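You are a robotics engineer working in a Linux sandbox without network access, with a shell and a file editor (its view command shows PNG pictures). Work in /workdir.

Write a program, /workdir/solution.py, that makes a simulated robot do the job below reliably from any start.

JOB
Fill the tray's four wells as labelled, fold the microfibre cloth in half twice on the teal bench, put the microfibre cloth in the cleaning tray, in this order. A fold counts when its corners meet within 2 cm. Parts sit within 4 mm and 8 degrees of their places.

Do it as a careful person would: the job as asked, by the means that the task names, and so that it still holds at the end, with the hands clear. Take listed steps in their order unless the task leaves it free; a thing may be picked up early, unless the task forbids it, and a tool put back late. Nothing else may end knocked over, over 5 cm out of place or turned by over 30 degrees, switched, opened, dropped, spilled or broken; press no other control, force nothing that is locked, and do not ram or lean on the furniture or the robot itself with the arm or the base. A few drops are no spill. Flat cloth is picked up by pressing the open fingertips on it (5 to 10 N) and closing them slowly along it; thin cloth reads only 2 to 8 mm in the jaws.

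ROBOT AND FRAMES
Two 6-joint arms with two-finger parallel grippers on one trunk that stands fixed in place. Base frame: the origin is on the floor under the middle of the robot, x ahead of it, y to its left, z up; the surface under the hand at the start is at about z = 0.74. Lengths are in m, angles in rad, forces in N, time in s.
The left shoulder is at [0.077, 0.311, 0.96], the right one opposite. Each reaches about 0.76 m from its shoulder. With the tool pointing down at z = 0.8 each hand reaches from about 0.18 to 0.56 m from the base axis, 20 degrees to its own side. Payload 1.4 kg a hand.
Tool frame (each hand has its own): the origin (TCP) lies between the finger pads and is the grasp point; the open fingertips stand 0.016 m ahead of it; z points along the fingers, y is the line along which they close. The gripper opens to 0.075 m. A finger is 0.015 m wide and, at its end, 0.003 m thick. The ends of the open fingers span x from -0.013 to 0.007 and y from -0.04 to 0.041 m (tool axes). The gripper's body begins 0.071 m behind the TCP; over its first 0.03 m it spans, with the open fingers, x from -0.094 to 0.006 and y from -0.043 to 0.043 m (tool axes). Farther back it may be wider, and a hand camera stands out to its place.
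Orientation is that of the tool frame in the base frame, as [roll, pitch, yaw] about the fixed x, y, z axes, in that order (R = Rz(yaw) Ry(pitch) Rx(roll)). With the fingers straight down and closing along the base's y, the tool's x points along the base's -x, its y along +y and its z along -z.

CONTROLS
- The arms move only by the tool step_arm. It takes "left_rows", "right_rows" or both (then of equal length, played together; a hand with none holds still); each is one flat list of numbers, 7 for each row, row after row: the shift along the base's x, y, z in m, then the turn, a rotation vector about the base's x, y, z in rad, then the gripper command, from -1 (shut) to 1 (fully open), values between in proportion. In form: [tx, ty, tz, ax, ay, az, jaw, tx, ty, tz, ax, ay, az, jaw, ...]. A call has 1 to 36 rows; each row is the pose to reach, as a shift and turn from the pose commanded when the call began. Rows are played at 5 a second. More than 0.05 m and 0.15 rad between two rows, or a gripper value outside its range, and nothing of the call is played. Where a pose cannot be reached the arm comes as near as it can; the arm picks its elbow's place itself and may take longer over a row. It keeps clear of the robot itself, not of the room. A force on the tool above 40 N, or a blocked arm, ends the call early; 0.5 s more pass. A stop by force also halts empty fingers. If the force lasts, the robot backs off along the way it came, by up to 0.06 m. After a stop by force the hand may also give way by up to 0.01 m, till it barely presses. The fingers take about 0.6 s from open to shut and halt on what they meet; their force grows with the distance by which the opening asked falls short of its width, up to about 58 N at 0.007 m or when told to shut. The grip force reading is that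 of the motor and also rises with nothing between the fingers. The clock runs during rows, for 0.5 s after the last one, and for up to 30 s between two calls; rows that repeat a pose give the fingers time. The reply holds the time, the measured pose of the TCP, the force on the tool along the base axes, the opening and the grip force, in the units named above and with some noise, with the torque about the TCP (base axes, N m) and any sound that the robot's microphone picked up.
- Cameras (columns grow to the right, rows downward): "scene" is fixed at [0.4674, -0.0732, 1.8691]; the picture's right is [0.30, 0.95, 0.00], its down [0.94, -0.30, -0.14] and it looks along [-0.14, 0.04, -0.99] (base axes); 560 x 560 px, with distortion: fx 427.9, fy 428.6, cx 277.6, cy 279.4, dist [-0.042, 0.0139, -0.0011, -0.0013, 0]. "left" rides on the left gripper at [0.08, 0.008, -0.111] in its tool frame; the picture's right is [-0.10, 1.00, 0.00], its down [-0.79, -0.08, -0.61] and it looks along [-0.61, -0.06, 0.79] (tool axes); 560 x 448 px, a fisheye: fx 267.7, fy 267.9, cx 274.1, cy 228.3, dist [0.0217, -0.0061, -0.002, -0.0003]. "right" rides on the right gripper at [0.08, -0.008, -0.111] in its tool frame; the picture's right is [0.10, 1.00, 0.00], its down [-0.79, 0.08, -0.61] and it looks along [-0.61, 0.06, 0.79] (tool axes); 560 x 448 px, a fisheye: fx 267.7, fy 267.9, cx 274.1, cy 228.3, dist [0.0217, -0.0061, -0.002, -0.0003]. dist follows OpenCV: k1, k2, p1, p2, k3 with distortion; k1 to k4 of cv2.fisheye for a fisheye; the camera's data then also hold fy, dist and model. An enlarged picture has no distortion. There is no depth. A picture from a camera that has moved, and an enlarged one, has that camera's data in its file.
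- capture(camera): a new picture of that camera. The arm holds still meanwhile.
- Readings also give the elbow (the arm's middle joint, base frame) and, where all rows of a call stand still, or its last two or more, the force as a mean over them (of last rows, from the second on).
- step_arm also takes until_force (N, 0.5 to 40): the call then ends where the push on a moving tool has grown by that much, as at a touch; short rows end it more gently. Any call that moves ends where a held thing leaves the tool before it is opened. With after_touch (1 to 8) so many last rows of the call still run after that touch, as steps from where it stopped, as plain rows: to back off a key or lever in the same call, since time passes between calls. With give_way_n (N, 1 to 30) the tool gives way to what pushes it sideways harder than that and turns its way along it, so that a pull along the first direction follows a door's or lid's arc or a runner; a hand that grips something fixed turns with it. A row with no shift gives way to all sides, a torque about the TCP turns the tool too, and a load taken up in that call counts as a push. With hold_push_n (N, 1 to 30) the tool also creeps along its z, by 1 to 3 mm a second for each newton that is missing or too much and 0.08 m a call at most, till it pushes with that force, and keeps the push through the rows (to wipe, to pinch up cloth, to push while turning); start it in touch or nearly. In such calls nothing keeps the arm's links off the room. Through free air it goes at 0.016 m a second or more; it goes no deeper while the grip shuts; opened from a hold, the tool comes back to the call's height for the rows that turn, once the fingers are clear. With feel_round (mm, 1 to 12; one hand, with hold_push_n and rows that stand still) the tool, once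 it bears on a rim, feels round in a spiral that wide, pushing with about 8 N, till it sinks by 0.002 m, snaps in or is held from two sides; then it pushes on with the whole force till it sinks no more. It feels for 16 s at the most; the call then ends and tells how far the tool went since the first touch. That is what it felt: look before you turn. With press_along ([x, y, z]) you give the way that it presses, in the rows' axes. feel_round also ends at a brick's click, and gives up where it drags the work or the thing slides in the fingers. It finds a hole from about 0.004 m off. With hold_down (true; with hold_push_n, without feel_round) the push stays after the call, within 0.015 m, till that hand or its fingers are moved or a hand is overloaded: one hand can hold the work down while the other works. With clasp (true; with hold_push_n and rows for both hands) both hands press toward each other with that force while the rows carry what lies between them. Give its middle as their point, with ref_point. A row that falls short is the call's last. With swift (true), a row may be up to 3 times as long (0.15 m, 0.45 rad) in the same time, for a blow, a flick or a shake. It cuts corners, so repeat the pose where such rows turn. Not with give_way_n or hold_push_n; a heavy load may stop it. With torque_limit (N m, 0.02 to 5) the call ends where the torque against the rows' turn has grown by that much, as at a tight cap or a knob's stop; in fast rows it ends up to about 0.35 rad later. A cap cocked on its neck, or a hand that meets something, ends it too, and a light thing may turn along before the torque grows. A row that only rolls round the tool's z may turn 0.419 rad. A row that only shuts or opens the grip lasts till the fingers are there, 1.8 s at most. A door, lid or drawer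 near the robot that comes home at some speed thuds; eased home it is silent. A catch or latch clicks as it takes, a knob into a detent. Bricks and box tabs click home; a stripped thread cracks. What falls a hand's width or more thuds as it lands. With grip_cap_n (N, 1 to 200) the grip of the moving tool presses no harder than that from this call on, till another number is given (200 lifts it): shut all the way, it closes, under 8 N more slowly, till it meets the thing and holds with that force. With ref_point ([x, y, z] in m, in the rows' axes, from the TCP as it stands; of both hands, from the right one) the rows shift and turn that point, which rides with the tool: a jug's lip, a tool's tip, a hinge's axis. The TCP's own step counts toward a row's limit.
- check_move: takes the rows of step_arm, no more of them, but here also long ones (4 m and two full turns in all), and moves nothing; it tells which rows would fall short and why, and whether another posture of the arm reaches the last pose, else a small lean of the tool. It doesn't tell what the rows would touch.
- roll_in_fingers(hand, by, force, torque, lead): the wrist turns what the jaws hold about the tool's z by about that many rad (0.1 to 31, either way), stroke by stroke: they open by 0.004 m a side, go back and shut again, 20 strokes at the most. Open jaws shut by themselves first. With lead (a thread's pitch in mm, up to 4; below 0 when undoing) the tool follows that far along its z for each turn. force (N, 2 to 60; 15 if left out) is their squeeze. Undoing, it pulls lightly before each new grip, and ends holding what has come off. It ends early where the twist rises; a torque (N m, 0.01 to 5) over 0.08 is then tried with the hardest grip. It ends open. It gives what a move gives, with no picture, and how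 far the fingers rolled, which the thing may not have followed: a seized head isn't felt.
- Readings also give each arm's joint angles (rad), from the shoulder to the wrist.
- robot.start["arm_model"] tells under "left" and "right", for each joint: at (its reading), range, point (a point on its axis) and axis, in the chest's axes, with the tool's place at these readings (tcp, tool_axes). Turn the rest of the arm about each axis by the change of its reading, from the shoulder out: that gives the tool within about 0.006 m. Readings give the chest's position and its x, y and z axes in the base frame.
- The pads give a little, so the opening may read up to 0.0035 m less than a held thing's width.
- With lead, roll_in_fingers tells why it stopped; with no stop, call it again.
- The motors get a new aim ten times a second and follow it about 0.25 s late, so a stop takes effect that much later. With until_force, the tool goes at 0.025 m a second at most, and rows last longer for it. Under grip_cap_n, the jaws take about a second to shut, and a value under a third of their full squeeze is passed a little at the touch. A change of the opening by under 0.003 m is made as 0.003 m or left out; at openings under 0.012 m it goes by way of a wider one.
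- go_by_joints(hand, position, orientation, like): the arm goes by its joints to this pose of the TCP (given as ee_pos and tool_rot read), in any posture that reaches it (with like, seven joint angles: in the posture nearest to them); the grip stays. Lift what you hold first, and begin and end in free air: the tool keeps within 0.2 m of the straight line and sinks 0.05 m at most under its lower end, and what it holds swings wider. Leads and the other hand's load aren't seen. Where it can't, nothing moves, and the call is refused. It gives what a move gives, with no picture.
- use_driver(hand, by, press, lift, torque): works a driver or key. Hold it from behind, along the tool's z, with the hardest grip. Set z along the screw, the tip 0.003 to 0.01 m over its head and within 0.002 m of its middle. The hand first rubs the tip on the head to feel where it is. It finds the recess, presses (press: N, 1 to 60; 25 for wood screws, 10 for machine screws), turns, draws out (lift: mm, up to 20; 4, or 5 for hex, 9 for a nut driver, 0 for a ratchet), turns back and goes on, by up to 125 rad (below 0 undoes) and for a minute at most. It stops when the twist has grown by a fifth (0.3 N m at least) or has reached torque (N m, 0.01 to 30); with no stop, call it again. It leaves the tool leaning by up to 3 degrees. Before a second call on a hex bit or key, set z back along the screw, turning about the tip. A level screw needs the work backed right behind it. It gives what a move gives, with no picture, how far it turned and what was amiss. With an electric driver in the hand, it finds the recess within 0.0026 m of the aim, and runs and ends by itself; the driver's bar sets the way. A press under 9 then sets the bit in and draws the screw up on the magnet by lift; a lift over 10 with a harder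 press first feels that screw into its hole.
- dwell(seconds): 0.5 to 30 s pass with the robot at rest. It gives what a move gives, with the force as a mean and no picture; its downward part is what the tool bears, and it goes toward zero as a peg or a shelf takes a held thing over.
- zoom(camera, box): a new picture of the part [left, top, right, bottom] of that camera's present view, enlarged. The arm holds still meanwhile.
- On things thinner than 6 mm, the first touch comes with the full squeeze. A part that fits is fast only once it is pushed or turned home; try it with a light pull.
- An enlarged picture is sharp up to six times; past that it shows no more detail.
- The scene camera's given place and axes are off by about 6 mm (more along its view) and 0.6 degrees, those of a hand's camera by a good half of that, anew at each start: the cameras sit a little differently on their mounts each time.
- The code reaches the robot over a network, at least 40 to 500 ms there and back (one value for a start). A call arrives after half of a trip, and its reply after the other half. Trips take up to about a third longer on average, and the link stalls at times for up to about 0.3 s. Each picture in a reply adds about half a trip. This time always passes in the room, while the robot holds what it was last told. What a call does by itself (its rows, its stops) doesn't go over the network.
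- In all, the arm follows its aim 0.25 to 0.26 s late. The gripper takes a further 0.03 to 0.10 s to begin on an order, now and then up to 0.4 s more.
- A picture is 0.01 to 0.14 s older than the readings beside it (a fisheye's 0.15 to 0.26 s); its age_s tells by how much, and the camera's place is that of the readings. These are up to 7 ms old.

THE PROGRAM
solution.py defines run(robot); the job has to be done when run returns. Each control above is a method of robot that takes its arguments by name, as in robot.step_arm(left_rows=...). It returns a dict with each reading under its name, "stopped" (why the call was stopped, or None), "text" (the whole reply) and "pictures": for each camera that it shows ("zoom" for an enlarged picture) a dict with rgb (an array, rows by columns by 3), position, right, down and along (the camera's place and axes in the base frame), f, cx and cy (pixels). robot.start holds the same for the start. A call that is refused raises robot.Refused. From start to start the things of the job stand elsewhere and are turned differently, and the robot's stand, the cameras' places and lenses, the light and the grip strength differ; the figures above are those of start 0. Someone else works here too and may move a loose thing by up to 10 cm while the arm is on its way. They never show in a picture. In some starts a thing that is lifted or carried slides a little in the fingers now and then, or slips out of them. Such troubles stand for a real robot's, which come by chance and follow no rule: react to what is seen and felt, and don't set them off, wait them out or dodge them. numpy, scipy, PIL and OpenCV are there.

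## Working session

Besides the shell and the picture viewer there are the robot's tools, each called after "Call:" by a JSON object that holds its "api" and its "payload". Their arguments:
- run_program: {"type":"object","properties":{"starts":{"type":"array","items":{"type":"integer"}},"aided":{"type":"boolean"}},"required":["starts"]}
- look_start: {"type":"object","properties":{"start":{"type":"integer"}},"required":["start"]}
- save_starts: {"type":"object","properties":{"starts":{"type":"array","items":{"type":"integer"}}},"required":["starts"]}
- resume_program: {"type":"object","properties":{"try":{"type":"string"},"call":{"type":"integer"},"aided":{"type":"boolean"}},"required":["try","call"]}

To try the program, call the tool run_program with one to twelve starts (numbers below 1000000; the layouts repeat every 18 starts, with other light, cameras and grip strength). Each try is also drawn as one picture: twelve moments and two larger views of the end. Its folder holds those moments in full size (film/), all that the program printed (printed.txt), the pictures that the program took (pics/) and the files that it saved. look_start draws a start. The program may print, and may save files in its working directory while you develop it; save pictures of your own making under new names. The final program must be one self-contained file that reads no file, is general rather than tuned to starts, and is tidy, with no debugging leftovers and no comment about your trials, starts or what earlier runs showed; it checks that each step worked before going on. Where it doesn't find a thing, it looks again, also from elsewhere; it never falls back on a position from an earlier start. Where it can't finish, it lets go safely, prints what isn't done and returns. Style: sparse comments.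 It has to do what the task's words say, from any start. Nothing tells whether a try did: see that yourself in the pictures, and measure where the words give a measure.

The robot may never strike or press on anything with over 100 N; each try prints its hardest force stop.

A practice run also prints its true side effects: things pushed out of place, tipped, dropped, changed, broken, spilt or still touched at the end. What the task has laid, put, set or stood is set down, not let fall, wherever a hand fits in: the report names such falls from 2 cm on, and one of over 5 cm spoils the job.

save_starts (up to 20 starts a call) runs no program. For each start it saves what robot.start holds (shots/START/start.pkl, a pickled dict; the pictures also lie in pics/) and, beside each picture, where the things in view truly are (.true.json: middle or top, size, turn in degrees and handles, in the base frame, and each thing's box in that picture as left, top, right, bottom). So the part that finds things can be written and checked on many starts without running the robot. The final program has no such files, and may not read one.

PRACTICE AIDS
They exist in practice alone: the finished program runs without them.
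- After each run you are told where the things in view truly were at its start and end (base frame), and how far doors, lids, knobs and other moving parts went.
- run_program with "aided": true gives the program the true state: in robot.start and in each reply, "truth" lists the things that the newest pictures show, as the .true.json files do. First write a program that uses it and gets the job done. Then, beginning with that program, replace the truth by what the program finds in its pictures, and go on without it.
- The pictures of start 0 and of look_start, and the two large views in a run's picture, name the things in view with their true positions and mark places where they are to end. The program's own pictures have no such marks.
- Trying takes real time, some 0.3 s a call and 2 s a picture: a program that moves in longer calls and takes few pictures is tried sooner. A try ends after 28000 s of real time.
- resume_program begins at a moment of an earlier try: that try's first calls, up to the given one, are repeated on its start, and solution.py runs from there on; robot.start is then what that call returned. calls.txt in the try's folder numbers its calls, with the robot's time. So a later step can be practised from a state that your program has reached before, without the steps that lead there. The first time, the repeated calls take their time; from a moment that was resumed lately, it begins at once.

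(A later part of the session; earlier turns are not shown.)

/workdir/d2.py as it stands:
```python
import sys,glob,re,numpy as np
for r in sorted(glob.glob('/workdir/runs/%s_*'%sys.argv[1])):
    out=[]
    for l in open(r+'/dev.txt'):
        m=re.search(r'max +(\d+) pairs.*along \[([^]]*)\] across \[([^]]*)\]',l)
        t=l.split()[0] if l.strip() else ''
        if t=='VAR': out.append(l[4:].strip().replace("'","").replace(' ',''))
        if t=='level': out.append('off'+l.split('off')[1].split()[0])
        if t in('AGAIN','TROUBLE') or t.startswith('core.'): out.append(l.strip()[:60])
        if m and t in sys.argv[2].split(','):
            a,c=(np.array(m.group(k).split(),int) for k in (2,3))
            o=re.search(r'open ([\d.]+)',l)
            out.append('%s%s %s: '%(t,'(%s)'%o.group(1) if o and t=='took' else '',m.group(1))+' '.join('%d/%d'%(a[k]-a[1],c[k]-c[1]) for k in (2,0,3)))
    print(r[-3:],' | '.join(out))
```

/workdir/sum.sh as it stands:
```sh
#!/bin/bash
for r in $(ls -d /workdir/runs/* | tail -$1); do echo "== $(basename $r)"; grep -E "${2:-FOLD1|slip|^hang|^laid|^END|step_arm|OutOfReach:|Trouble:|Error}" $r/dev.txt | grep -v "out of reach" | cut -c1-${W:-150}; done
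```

Call:
{"api": "run_program", "payload": {"starts": [378,379,380,381,382,383,384,385,386,387,388,392], "aided": true}}

```text
start 378: the program ran to its end; ended at 237 s after 118 calls; force stops 0; side effects: ct blower on the floor; ct bottle on the floor; ct cloth is still touched; ct bottle was dropped, not set down; ct blower was dropped, not set down; picture: runs/158_start378/film.png
truly, at the start (base frame, m): air blower middle [0.46, 0.302, 0.792], turned -76.0 degrees; screen cleaner middle [0.413, 0.219, 0.794], turned 173.0 degrees; dust brush middle [0.685, 0.184, 0.781], turned -142.0 degrees; swab tube middle [0.502, 0.137, 0.779], turned -75.0 degrees; microfibre cloth middle [0.491, -0.045, 0.742], its own corners [[0.299, 0.068, 0.741], [0.374, -0.235, 0.741], [0.683, -0.155, 0.741], [0.607, 0.14, 0.741]], 99% lying open; teal bench top [0.598, -0.375, 0.74], turned -90.0 degrees; tray top [0.413, -0.365, 0.744], turned -90.0 degrees; cleaning tray middle [0.45, -0.365, 0.754], turned -90.0 degrees
truly, at the end (base frame, m): air blower middle [0.392, 0.766, 0.021], turned -136.0 degrees; dust brush middle [0.685, 0.184, 0.781], turned -142.0 degrees; swab tube middle [0.528, 0.3, 0.749], turned 0.0 degrees; microfibre cloth middle [0.378, 0.072, 0.747], its own corners [[0.449, 0.148, 0.743], [0.443, 0.154, 0.744], [0.432, 0.146, 0.746], [0.439, 0.142, 0.741]], 22% lying open; teal bench top [0.598, -0.375, 0.74], turned -90.0 degrees; tray top [0.413, -0.365, 0.744], turned -90.0 degrees

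start 379: the program ran to its end; ended at 321 s after 140 calls; force stops 0; side effects: ct blower on the floor; ct bottle on the floor; ct brush on the floor; ct blower was dropped, not set down; ct bottle was dropped, not set down; picture: runs/158_start379/film.png
truly, at the start (base frame, m): air blower middle [0.397, 0.367, 0.792], turned -165.0 degrees; screen cleaner middle [0.509, 0.387, 0.794], turned -177.0 degrees; dust brush middle [0.598, 0.407, 0.781], turned 33.0 degrees; swab tube middle [0.481, 0.241, 0.779], turned -53.0 degrees; microfibre cloth middle [0.521, 0.056, 0.742], its own corners [[0.339, 0.185, 0.741], [0.389, -0.124, 0.741], [0.703, -0.069, 0.741], [0.652, 0.231, 0.741]], 99% lying open; teal bench top [0.598, -0.275, 0.74], turned -90.0 degrees; tray top [0.413, -0.265, 0.744], turned -90.0 degrees; cleaning tray middle [0.45, -0.265, 0.754], turned -90.0 degrees
truly, at the end (base frame, m): dust brush middle [0.589, 0.642, 0.013], turned 19.0 degrees; swab tube middle [0.52, 0.336, 0.749], turned 175.0 degrees; microfibre cloth middle [0.415, -0.273, 0.756], its own corners [[0.343, -0.202, 0.746], [0.321, -0.225, 0.745], [0.332, -0.208, 0.746], [0.353, -0.216, 0.745]], 21% lying open; teal bench top [0.598, -0.275, 0.74], turned -90.0 degrees; tray top [0.413, -0.265, 0.744], turned -90.0 degrees; bridge bar middle [0.314, -0.665, 0.745], turned -90.0 degrees; thumb nut middle [0.37, -0.665, 0.747], turned 0.0 degrees; white phone middle [0.383, -0.54, 0.745], turned -90.0 degrees; thumb nut middle [0.428, -0.665, 0.747], turned 0.0 degrees; pressure plate middle [0.383, -0.79, 0.748], turned -90.0 degrees

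start 380: the program ran to its end; ended at 521 s after 238 calls; force stops 0; side effects: ct blower on the floor; picture: runs/158_start380/film.png
truly, at the start (base frame, m): air blower middle [0.344, 0.215, 0.792], turned -28.0 degrees; screen cleaner middle [0.293, 0.291, 0.794], turned 150.0 degrees; dust brush middle [0.243, 0.389, 0.781], turned -7.0 degrees; swab tube middle [0.242, 0.263, 0.779], turned -93.0 degrees; microfibre cloth middle [0.389, 0.001, 0.742], its own corners [[0.207, 0.129, 0.741], [0.257, -0.179, 0.741], [0.571, -0.124, 0.741], [0.519, 0.177, 0.741]], 99% lying open; teal bench top [0.498, -0.325, 0.74], turned -90.0 degrees; tray top [0.313, -0.315, 0.744], turned -90.0 degrees; cleaning tray middle [0.35, -0.315, 0.754], turned -90.0 degrees
truly, at the end (base frame, m): air blower middle [0.381, 1.028, 0.021], turned 123.0 degrees; screen cleaner middle [0.269, 0.423, 0.757], turned -166.0 degrees; dust brush middle [0.243, 0.389, 0.781], turned -7.0 degrees; swab tube middle [0.242, 0.263, 0.779], turned -93.0 degrees; microfibre cloth middle [0.332, -0.249, 0.75], its own corners [[0.232, -0.38, 0.745], [0.315, -0.08, 0.741], [0.316, -0.087, 0.743], [0.227, -0.383, 0.746]], 42% lying open; teal bench top [0.498, -0.325, 0.74], turned -90.0 degrees; tray top [0.313, -0.315, 0.744], turned -90.0 degrees; white phone middle [0.283, -0.59, 0.745], turned -90.0 degrees; bridge bar middle [0.214, -0.715, 0.745], turned -90.0 degrees; thumb nut middle [0.27, -0.715, 0.747], turned 0.0 degrees; thumb nut middle [0.328, -0.715, 0.747], turned 0.0 degrees; green pad middle [0.423, -0.55, 0.744], turned 0.0 degrees; pressure plate middle [0.283, -0.84, 0.748], turned -90.0 degrees; cleaning tray middle [0.35, -0.315, 0.754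], turned -90.0 degrees

start 381: the program ran to its end; ended at 473 s after 234 calls; force stops 0; side effects: ct blower on the floor; ct swabs on the floor; ct bottle on the floor; ct brush on the floor; ct cloth is still touched; ct bottle was dropped, not set down; picture: runs/158_start381/film.png
truly, at the start (base frame, m): air blower middle [0.483, 0.302, 0.792], turned 117.0 degrees; screen cleaner middle [0.521, 0.185, 0.794], turned -165.0 degrees; dust brush middle [0.583, 0.19, 0.781], turned -5.0 degrees; swab tube middle [0.464, 0.189, 0.779], turned -64.0 degrees; microfibre cloth middle [0.541, -0.017, 0.742], its own corners [[0.358, 0.111, 0.741], [0.41, -0.198, 0.741], [0.724, -0.141, 0.741], [0.67, 0.159, 0.741]], 99% lying open; teal bench top [0.648, -0.325, 0.74], turned -90.0 degrees; tray top [0.463, -0.315, 0.744], turned -90.0 degrees; cleaning tray middle [0.5, -0.315, 0.754], turned -90.0 degrees
truly, at the end (base frame, m): screen cleaner middle [0.45, 0.603, 0.018], turned -122.0 degrees; dust brush middle [0.517, 0.213, 0.013], turned -12.0 degrees; swab tube middle [0.051, 0.936, 0.009], turned -73.0 degrees; microfibre cloth middle [0.433, 0.023, 0.744], its own corners [[0.305, 0.133, 0.741], [0.6, 0.038, 0.741], [0.6, 0.043, 0.742], [0.302, 0.128, 0.743]], 45% lying open; teal bench top [0.648, -0.325, 0.74], turned -90.0 degrees; tray top [0.463, -0.315, 0.744], turned -90.0 degrees; cleaning tray middle [0.5, -0.315, 0.754], turned -90.0 degrees

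start 382: the program ran to its end; ended at 321 s after 134 calls; force stops 0; side effects: none; picture: runs/158_start382/film.png
truly, at the start (base frame, m): air blower middle [0.396, 0.413, 0.792], turned -144.0 degrees; screen cleaner middle [0.246, 0.412, 0.794], turned 70.0 degrees; dust brush middle [0.322, 0.306, 0.781], turned 153.0 degrees; swab tube middle [0.263, 0.275, 0.779], turned -58.0 degrees; microfibre cloth middle [0.447, 0.114, 0.742], its own corners [[0.288, 0.27, 0.741], [0.288, -0.043, 0.741], [0.607, -0.039, 0.741], [0.604, 0.266, 0.741]], 98% lying open; teal bench top [0.498, -0.225, 0.74], turned -90.0 degrees; tray top [0.313, -0.215, 0.744], turned -90.0 degrees; cleaning tray middle [0.35, -0.215, 0.754], turned -90.0 degrees
truly, at the end (base frame, m): air blower middle [0.403, 0.519, 0.792], turned -133.0 degrees; screen cleaner middle [0.246, 0.412, 0.794], turned 70.0 degrees; dust brush middle [0.367, 0.476, 0.753], turned 90.0 degrees; swab tube middle [0.263, 0.275, 0.779], turned -58.0 degrees; microfibre cloth middle [0.319, -0.233, 0.753], its own corners [[0.273, -0.142, 0.746], [0.272, -0.141, 0.748], [0.283, -0.153, 0.75], [0.272, -0.144, 0.745]], 22% lying open; teal bench top [0.498, -0.225, 0.74], turned -90.0 degrees; tray top [0.313, -0.215, 0.744], turned -90.0 degrees; bridge bar middle [0.214, -0.615, 0.745], turned -90.0 degrees; thumb nut middle [0.27, -0.615, 0.747], turned 0.0 degrees; white phone middle [0.283, -0.49, 0.745], turned -90.0 degrees; thumb nut middle [0.328, -0.615, 0.747], turned 0.0 degrees; pressure plate middle [0.283, -0.74, 0.748], turned -90.0 degrees; green pad middle [0.423, -0.45, 0.744], turned 0.0 degrees; red pad middle [0.423, -0.78, 0.744], turned 0.0 degrees

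start 383: the program ran to its end; ended at 297 s after 144 calls; force stops 0; side effects: ct blower on the floor; ct bottle on the floor; ct brush on the floor; ct bottle was dropped, not set down; ct blower was dropped, not set down; picture: runs/158_start383/film.png
truly, at the start (base frame, m): air blower middle [0.613, 0.305, 0.792], turned -54.0 degrees; screen cleaner middle [0.427, 0.417, 0.794], turned 116.0 degrees; dust brush middle [0.452, 0.228, 0.781], turned 15.0 degrees; swab tube middle [0.479, 0.302, 0.779], turned -125.0 degrees; microfibre cloth middle [0.51, 0.041, 0.742], its own corners [[0.321, 0.159, 0.741], [0.388, -0.146, 0.741], [0.699, -0.074, 0.741], [0.63, 0.223, 0.741]], 99% lying open; teal bench top [0.598, -0.275, 0.74], turned -90.0 degrees; tray top [0.413, -0.265, 0.744], turned -90.0 degrees; cleaning tray middle [0.45, -0.265, 0.754], turned -90.0 degrees
truly, at the end (base frame, m): dust brush middle [0.076, 0.511, 0.013], turned 56.0 degrees; swab tube middle [0.514, 0.44, 0.749], turned 131.0 degrees; microfibre cloth middle [0.403, -0.268, 0.754], its own corners [[0.355, -0.183, 0.747], [0.348, -0.188, 0.747], [0.346, -0.194, 0.75], [0.343, -0.195, 0.745]], 18% lying open; teal bench top [0.598, -0.275, 0.74], turned -90.0 degrees; tray top [0.413, -0.265, 0.744], turned -90.0 degrees; bridge bar middle [0.314, -0.665, 0.745], turned -90.0 degrees; thumb nut middle [0.37, -0.665, 0.747], turned 0.0 degrees; white phone middle [0.383, -0.54, 0.745], turned -90.0 degrees; thumb nut middle [0.428, -0.665, 0.747], turned 0.0 degrees; pressure plate middle [0.383, -0.79, 0.748], turned -90.0 degrees

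start 384: the program ran to its end; ended at 299 s after 142 calls; force stops 0; side effects: ct blower on the floor; ct bottle on the floor; ct bottle was dropped, not set down; ct blower was dropped, not set down; picture: runs/158_start384/film.png
truly, at the start (base frame, m): air blower middle [0.38, 0.306, 0.792], turned -129.0 degrees; screen cleaner middle [0.459, 0.304, 0.794], turned 128.0 degrees; dust brush middle [0.71, 0.327, 0.781], turned -9.0 degrees; swab tube middle [0.42, 0.187, 0.779], turned -81.0 degrees; microfibre cloth middle [0.552, 0.0, 0.742], its own corners [[0.376, 0.137, 0.741], [0.412, -0.174, 0.741], [0.728, -0.134, 0.741], [0.69, 0.169, 0.741]], 99% lying open; teal bench top [0.648, -0.325, 0.74], turned -90.0 degrees; tray top [0.463, -0.315, 0.744], turned -90.0 degrees; cleaning tray middle [0.5, -0.315, 0.754], turned -90.0 degrees
truly, at the end (base frame, m): dust brush middle [0.71, 0.327, 0.781], turned -9.0 degrees; swab tube middle [0.409, 0.259, 0.749], turned -160.0 degrees; microfibre cloth middle [0.453, -0.299, 0.751], its own corners [[0.385, -0.217, 0.747], [0.389, -0.219, 0.748], [0.388, -0.23, 0.75], [0.39, -0.225, 0.745]], 22% lying open; teal bench top [0.648, -0.325, 0.74], turned -90.0 degrees; tray top [0.463, -0.315, 0.744], turned -90.0 degrees; bridge bar middle [0.364, -0.715, 0.745], turned -90.0 degrees; white phone middle [0.433, -0.59, 0.745], turned -90.0 degrees; thumb nut middle [0.42, -0.715, 0.747], turned 0.0 degrees

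start 385: the program ran to its end; ended at 493 s after 217 calls; force stops 0; side effects: ct blower on the floor; ct swabs on the floor; ct bottle on the floor; ct blower was dropped, not set down; ct bottle was dropped, not set down; picture: runs/158_start385/film.png
truly, at the start (base frame, m): air blower middle [0.564, 0.321, 0.792], turned -71.0 degrees; screen cleaner middle [0.615, 0.39, 0.794], turned -155.0 degrees; dust brush middle [0.346, 0.227, 0.781], turned 138.0 degrees; swab tube middle [0.361, 0.297, 0.779], turned -93.0 degrees; microfibre cloth middle [0.516, 0.047, 0.742], its own corners [[0.337, 0.18, 0.741], [0.38, -0.13, 0.741], [0.695, -0.083, 0.741], [0.65, 0.219, 0.741]], 99% lying open; teal bench top [0.598, -0.275, 0.74], turned -90.0 degrees; tray top [0.413, -0.265, 0.744], turned -90.0 degrees; cleaning tray middle [0.45, -0.265, 0.754], turned -90.0 degrees
truly, at the end (base frame, m): screen cleaner middle [0.58, 1.116, 0.018], turned -174.0 degrees; dust brush middle [0.266, 0.224, 0.753], turned -20.0 degrees; microfibre cloth middle [0.412, -0.266, 0.755], its own corners [[0.404, -0.166, 0.764], [0.353, -0.182, 0.745], [0.334, -0.205, 0.745], [0.375, -0.171, 0.745]], 24% lying open; teal bench top [0.598, -0.275, 0.74], turned -90.0 degrees; tray top [0.413, -0.265, 0.744], turned -90.0 degrees; bridge bar middle [0.314, -0.665, 0.745], turned -90.0 degrees; thumb nut middle [0.37, -0.665, 0.747], turned 0.0 degrees; white phone middle [0.383, -0.54, 0.745], turned -90.0 degrees; thumb nut middle [0.428, -0.665, 0.747], turned 0.0 degrees; pressure plate middle [0.383, -0.79, 0.748], turned -90.0 degrees

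start 386: the program ran to its end; ended at 262 s after 124 calls; force stops 0; side effects: ct bottle on the floor; picture: runs/158_start386/film.png
truly, at the start (base frame, m): air blower middle [0.382, 0.44, 0.792], turned 157.0 degrees; screen cleaner middle [0.41, 0.37, 0.794], turned 46.0 degrees; dust brush middle [0.308, 0.456, 0.781], turned 148.0 degrees; swab tube middle [0.241, 0.297, 0.779], turned -90.0 degrees; microfibre cloth middle [0.428, 0.105, 0.742], its own corners [[0.246, 0.233, 0.741], [0.296, -0.075, 0.741], [0.61, -0.02, 0.741], [0.558, 0.281, 0.741]], 99% lying open; teal bench top [0.498, -0.225, 0.74], turned -90.0 degrees; tray top [0.313, -0.215, 0.744], turned -90.0 degrees; cleaning tray middle [0.35, -0.215, 0.754], turned -90.0 degrees
truly, at the end (base frame, m): air blower middle [0.371, 0.498, 0.792], turned -139.0 degrees; dust brush middle [0.308, 0.456, 0.781], turned 148.0 degrees; swab tube middle [0.241, 0.297, 0.779], turned -90.0 degrees; microfibre cloth middle [0.308, -0.204, 0.749], its own corners [[0.257, -0.117, 0.762], [0.256, -0.117, 0.766], [0.254, -0.12, 0.764], [0.257, -0.117, 0.749]], 23% lying open; teal bench top [0.498, -0.225, 0.74], turned -90.0 degrees; tray top [0.313, -0.216, 0.744], turned -90.0 degrees; bridge bar middle [0.214, -0.615, 0.745], turned -90.0 degrees; thumb nut middle [0.27, -0.615, 0.747], turned 0.0 degrees; white phone middle [0.283, -0.49, 0.745], turned -90.0 degrees; thumb nut middle [0.328, -0.615, 0.747], turned 0.0 degrees; pressure plate middle [0.283, -0.74, 0.748], turned -90.0 degrees; green pad middle [0.423, -0.45, 0.744], turned 0.0 degrees; red pad middle [0.423, -0.78, 0.744], turned 0.0 degrees

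start 387: the program ran to its end; ended at 557 s after 225 calls; force stops 0; side effects: ct blower on the floor; ct swabs on the floor; ct bottle on the floor; picture: runs/158_start387/film.png
truly, at the start (base frame, m): air blower middle [0.417, 0.229, 0.792], turned 77.0 degrees; screen cleaner middle [0.47, 0.336, 0.794], turned 44.0 degrees; dust brush middle [0.492, 0.4, 0.781], turned -166.0 degrees; swab tube middle [0.318, 0.214, 0.779], turned -98.0 degrees; microfibre cloth middle [0.496, 0.052, 0.742], its own corners [[0.309, 0.174, 0.741], [0.371, -0.133, 0.741], [0.683, -0.066, 0.741], [0.62, 0.232, 0.741]], 99% lying open; teal bench top [0.598, -0.275, 0.74], turned -90.0 degrees; tray top [0.413, -0.265, 0.744], turned -90.0 degrees; cleaning tray middle [0.45, -0.265, 0.754], turned -90.0 degrees
truly, at the end (base frame, m): air blower middle [0.128, 1.056, 0.052], turned 13.0 degrees; dust brush middle [0.48, 0.47, 0.752], turned 12.0 degrees; microfibre cloth middle [0.409, -0.271, 0.753], its own corners [[0.369, -0.172, 0.749], [0.344, -0.189, 0.745], [0.347, -0.199, 0.75], [0.359, -0.187, 0.745]], 22% lying open; teal bench top [0.598, -0.275, 0.74], turned -90.0 degrees; tray top [0.413, -0.265, 0.744], turned -90.0 degrees; bridge bar middle [0.314, -0.665, 0.745], turned -90.0 degrees; thumb nut middle [0.37, -0.665, 0.747], turned 0.0 degrees; white phone middle [0.383, -0.54, 0.745], turned -90.0 degrees; thumb nut middle [0.428, -0.665, 0.747], turned 0.0 degrees; pressure plate middle [0.383, -0.79, 0.748], turned -90.0 degrees

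start 388: the program ran to its end; ended at 263 s after 124 calls; force stops 0; side effects: ct bottle on the floor; picture: runs/158_start388/film.png
truly, at the start (base frame, m): air blower middle [0.205, 0.399, 0.792], turned -126.0 degrees; screen cleaner middle [0.426, 0.351, 0.794], turned -79.0 degrees; dust brush middle [0.328, 0.337, 0.781], turned 8.0 degrees; swab tube middle [0.248, 0.232, 0.779], turned -112.0 degrees; microfibre cloth middle [0.441, 0.057, 0.742], its own corners [[0.249, 0.17, 0.741], [0.324, -0.133, 0.741], [0.633, -0.053, 0.741], [0.557, 0.242, 0.741]], 99% lying open; teal bench top [0.498, -0.275, 0.74], turned -90.0 degrees; tray top [0.313, -0.265, 0.744], turned -90.0 degrees; cleaning tray middle [0.35, -0.265, 0.754], turned -90.0 degrees
truly, at the end (base frame, m): air blower middle [0.205, 0.399, 0.792], turned -126.0 degrees; dust brush middle [0.359, 0.418, 0.753], turned -25.0 degrees; swab tube middle [0.219, 0.25, 0.749], turned -104.0 degrees; microfibre cloth middle [0.302, -0.273, 0.75], its own corners [[0.263, -0.171, 0.745], [0.259, -0.173, 0.747], [0.257, -0.184, 0.75], [0.246, -0.189, 0.745]], 24% lying open; teal bench top [0.498, -0.275, 0.74], turned -90.0 degrees; tray top [0.313, -0.265, 0.744], turned -90.0 degrees; bridge bar middle [0.214, -0.665, 0.745], turned -90.0 degrees; white phone middle [0.283, -0.54, 0.745], turned -90.0 degrees; thumb nut middle [0.27, -0.665, 0.747], turned 0.0 degrees; thumb nut middle [0.328, -0.665, 0.747], turned 0.0 degrees; pressure plate middle [0.283, -0.79, 0.748], turned -90.0 degrees; green pad middle [0.423, -0.5, 0.744], turned 0.0 degrees

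start 392: the program ran to its end; ended at 467 s after 191 calls; force stops 1, the hardest at 40 N; side effects: ct blower on the floor; ct swabs on the floor; ct bottle on the floor; ct blower was dropped, not set down; ct bottle was dropped, not set down; picture: runs/158_start392/film.png
truly, at the start (base frame, m): air blower middle [0.584, 0.35, 0.792], turned -96.0 degrees; screen cleaner middle [0.354, 0.275, 0.794], turned -32.0 degrees; dust brush middle [0.619, 0.184, 0.781], turned 59.0 degrees; swab tube middle [0.491, 0.25, 0.779], turned -61.0 degrees; microfibre cloth middle [0.489, -0.041, 0.742], its own corners [[0.31, 0.091, 0.741], [0.353, -0.218, 0.741], [0.668, -0.17, 0.741], [0.623, 0.131, 0.741]], 99% lying open; teal bench top [0.598, -0.375, 0.74], turned -90.0 degrees; tray top [0.413, -0.365, 0.744], turned -90.0 degrees; cleaning tray middle [0.45, -0.365, 0.754], turned -90.0 degrees
truly, at the end (base frame, m): air blower middle [0.602, 0.965, 0.021], turned 177.0 degrees; dust brush middle [0.619, 0.184, 0.781], turned 59.0 degrees; microfibre cloth middle [0.419, -0.368, 0.75], its own corners [[0.362, -0.273, 0.747], [0.362, -0.287, 0.749], [0.357, -0.291, 0.75], [0.361, -0.278, 0.745]], 25% lying open; teal bench top [0.598, -0.375, 0.74], turned -90.0 degrees; tray top [0.413, -0.365, 0.744], turned -90.0 degrees; white phone middle [0.383, -0.64, 0.745], turned -90.0 degrees; bridge bar middle [0.314, -0.765, 0.745], turned -90.0 degrees; thumb nut middle [0.37, -0.765, 0.747], turned 0.0 degrees; thumb nut middle [0.428, -0.765, 0.747], turned 0.0 degrees
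```

```bash
cd /workdir; python d2.py 158 END,took,in,TRAY; W=110 ./sum.sh 12 "^arch|^pleat|^pin " | sed -E 's/ max.*//; s/  +/ /g' | tr '\n' ';' | sed 's/== 158_start/\n/g'
```

```text
378 {tow:(0.06,0.014,0.005)} | off-1.3 | END 13: -1/1 5/-7 -5/-11 | took(2.3) 17: -12/-6 5/-7 -6/-11 | core.Trouble: the fingers missed the cloth
379 {tow:(0.074,0.016,0.015)} | off-1.1 | END 39: 22/-4 21/-30 1/-38 | took(8.6) 39: 16/-6 21/-30 2/-39 | in 32: 18/-7 21/-25 5/-32 | TRAY 33: 15/-14 19/-26 3/-33
380 {tow:(0.06,0.014,0.005)} | AGAIN the fingers missed the open edge | AGAIN the open edge does not rise | END 318: -1/-3 -318/-8 -318/-6 | took(3.9) 318: -2/0 -222/229 -220/231 | in 314: -5/3 -207/232 -207/237 | TRAY 315: -6/3 -207/232 -207/238
381 {tow:(0.074,0.016,0.015)} | AGAIN the open edge does not rise | AGAIN the fingers missed the open edge | END 309: -2/5 -308/-2 -310/-7 | took(2.2) 311: 2/4 -202/235 -208/232 | core.Trouble: the fingers missed the cloth
382 {tow:(0.06,0.014,0.005)} | off-4.6 | END 18: 2/-15 0/-4 -13/-6 | took(5.1) 14: -2/-14 0/-2 -10/-5 | in 12: -4/-12 0/-1 -3/-2 | TRAY 16: -9/-14 -1/-1 -3/-1
383 {tow:(0.074,0.016,0.015)} | off-2.1 | END 19: -2/0 6/-6 -13/1 | took(7.7) 18: -4/1 7/-6 -10/1 | in 15: -5/2 6/-6 -6/4 | TRAY 17: -6/2 6/-6 -8/4
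384 {tow:(0.06,0.014,0.005)} | off1.0 | END 28: 6/-6 2/-2 -21/4 | took(7.6) 24: -1/-9 0/-1 -22/5 | in 13: -12/1 1/3 -5/-1 | TRAY 13: -11/1 2/4 -6/-1
385 {tow:(0.074,0.016,0.015)} | AGAIN the open edge does not rise | off1.1 | END 53: 1/2 36/-39 11/-16 | took(4.6) 56: -1/2 37/-39 11/-15 | in 82: -27/11 30/-44 17/-19 | TRAY 82: -27/13 27/-46 16/-19
386 {tow:(0.06,0.014,0.005)} | off-1.8 | END 9: -5/2 3/-3 -5/-7 | took(5.9) 9: -5/3 2/-1 -5/-5 | in 16: -2/2 2/-2 1/-3 | TRAY 17: -4/2 0/-1 0/-1
387 {tow:(0.074,0.016,0.015)} | off43.6 | AGAIN the clamp is not on the middle of the open edge | off-4.7 | END 35: 8/-2 26/-24 6/-17 | took(5.8) 34: 3/-2 24/-24 5/-15 | in 33: -8/-4 20/-22 4/-14 | TRAY 34: -9/-4 21/-22 4/-14
388 {tow:(0.06,0.014,0.005)} | off-0.7 | END 27: 1/0 6/-8 -19/0 | took(3.2) 27: -6/1 6/-3 -20/6 | in 25: -11/-1 3/-3 -19/9 | TRAY 24: -11/-1 3/-3 -19/8
392 {tow:(0.06,0.014,0.005)} | off7.0 | AGAIN the clamp is not on the middle of the open edge | off-7.4 | END 18: 4/2 18/6 10/4 | took(2.8) 17: 2/2 17/3 9/3 | in 18: -4/6 14/1 9/1 | TRAY 18: -4/4 14/2 9/2

378;arch 0.052 sep 278 apex 4 34 clear 27;pin [ -1. -10. 2.];
379;arch 0.052 sep 270 apex 18 42 clear 20;pin [ 2. -21. 3.];
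380;arch 0.052 sep 290 apex 8 15 clear 12;arch 0.064 sep 271 apex 18 19 clear 4;arch 0.078 sep 250 apex 16 30 clear 20;pleat [449. 15.] [141. 203. 65. 29.] False;pleat [450. 23.] [146. 259. 68. 37.] True;pleat [446. 27.] [144. 298. 69. 42.] True;arch 0.052 sep 283 apex -39 22 clear 1;arch 0.064 sep 262 apex -36 32 clear 4;arch 0.078 sep 182 apex -65 37 clear 1;pleat [437. 1.] [122. 200. 68. 28.] False;pleat [429. 10.] [143. 291. 71. 40.] True;pleat [424. 14.] [144. 306. 71. 43.] True;pin [ 0. -17. 2.];
381;arch 0.052 sep 291 apex -17 15 clear 1;arch 0.064 sep 273 apex -17 30 clear 2;arch 0.078 sep 260 apex -18 36 clear 3;pleat [451. 13.] [134. 248. 66. 35.] False;pleat [446. 22.] [145. 304. 66. 42.] True;pleat [445. 25.] [146. 313. 66. 45.] True;arch 0.052 sep 287 apex -16 22 clear 3;arch 0.064 sep 274 apex -16 32 clear 10;arch 0.078 sep 246 apex -12 50 clear 16;pleat [435. 16.] [147. 236. 71. 32.] False;pleat [431. 21.] [148. 307. 72. 44.] True;pin [ 1. -13. 1.];
382;arch 0.052 sep 281 apex 10 28 clear 23;pin [ 0. -17. 1.];
383;arch 0.052 sep 274 apex 1 40 clear 24;pin [ -1. -26. 3.];
384;arch 0.052 sep 268 apex 8 42 clear 34;pin [ -2. -20. 3.];
385;arch 0.052 sep 276 apex -9 38 clear 4;arch 0.064 sep 255 apex -10 51 clear 8;arch 0.078 sep 233 apex -14 56 clear 7;pleat [468. 49.] [139. 240. 64. 33.] True;pleat [467. 57.] [143. 303. 66. 43.] True;pleat [470. 59.] [143. 314. 67. 45.] True;arch 0.052 sep 273 apex 2 35 clear 12;arch 0.064 sep 251 apex 0 49 clear 14;pin [ 0. -21. -0.];
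386;arch 0.052 sep 276 apex 9 34 clear 30;pin [ 2. -14. 2.];
387;arch 0.052 sep 281 apex 17 26 clear 8;arch 0.064 sep 263 apex 16 31 clear 10;arch 0.078 sep 246 apex 11 46 clear 38;pleat [470. 81.] [116. 185. 45. 28.] False;pleat [442. 58.] [135. 283. 63. 38.] False;pleat [443. 68.] [141. 312. 63. 43.] True;arch 0.052 sep 271 apex -3 35 clear 24;pin [ 1. -25. 2.];
388;arch 0.052 sep 271 apex -1 41 clear 29;pin [ -1. -18. 3.];
392;arch 0.052 sep 273 apex 3 43 clear 37;pleat [462. 26.] [138. 224. 73. 34.] False;pleat [456. 36.] [142. 308. 75. 46.] True;pleat [457. 37.] [142. 315. 74. 47.] True;arch 0.052 sep 270 apex -8 40 clear 26;pin [ -0. -14. 3.];
```

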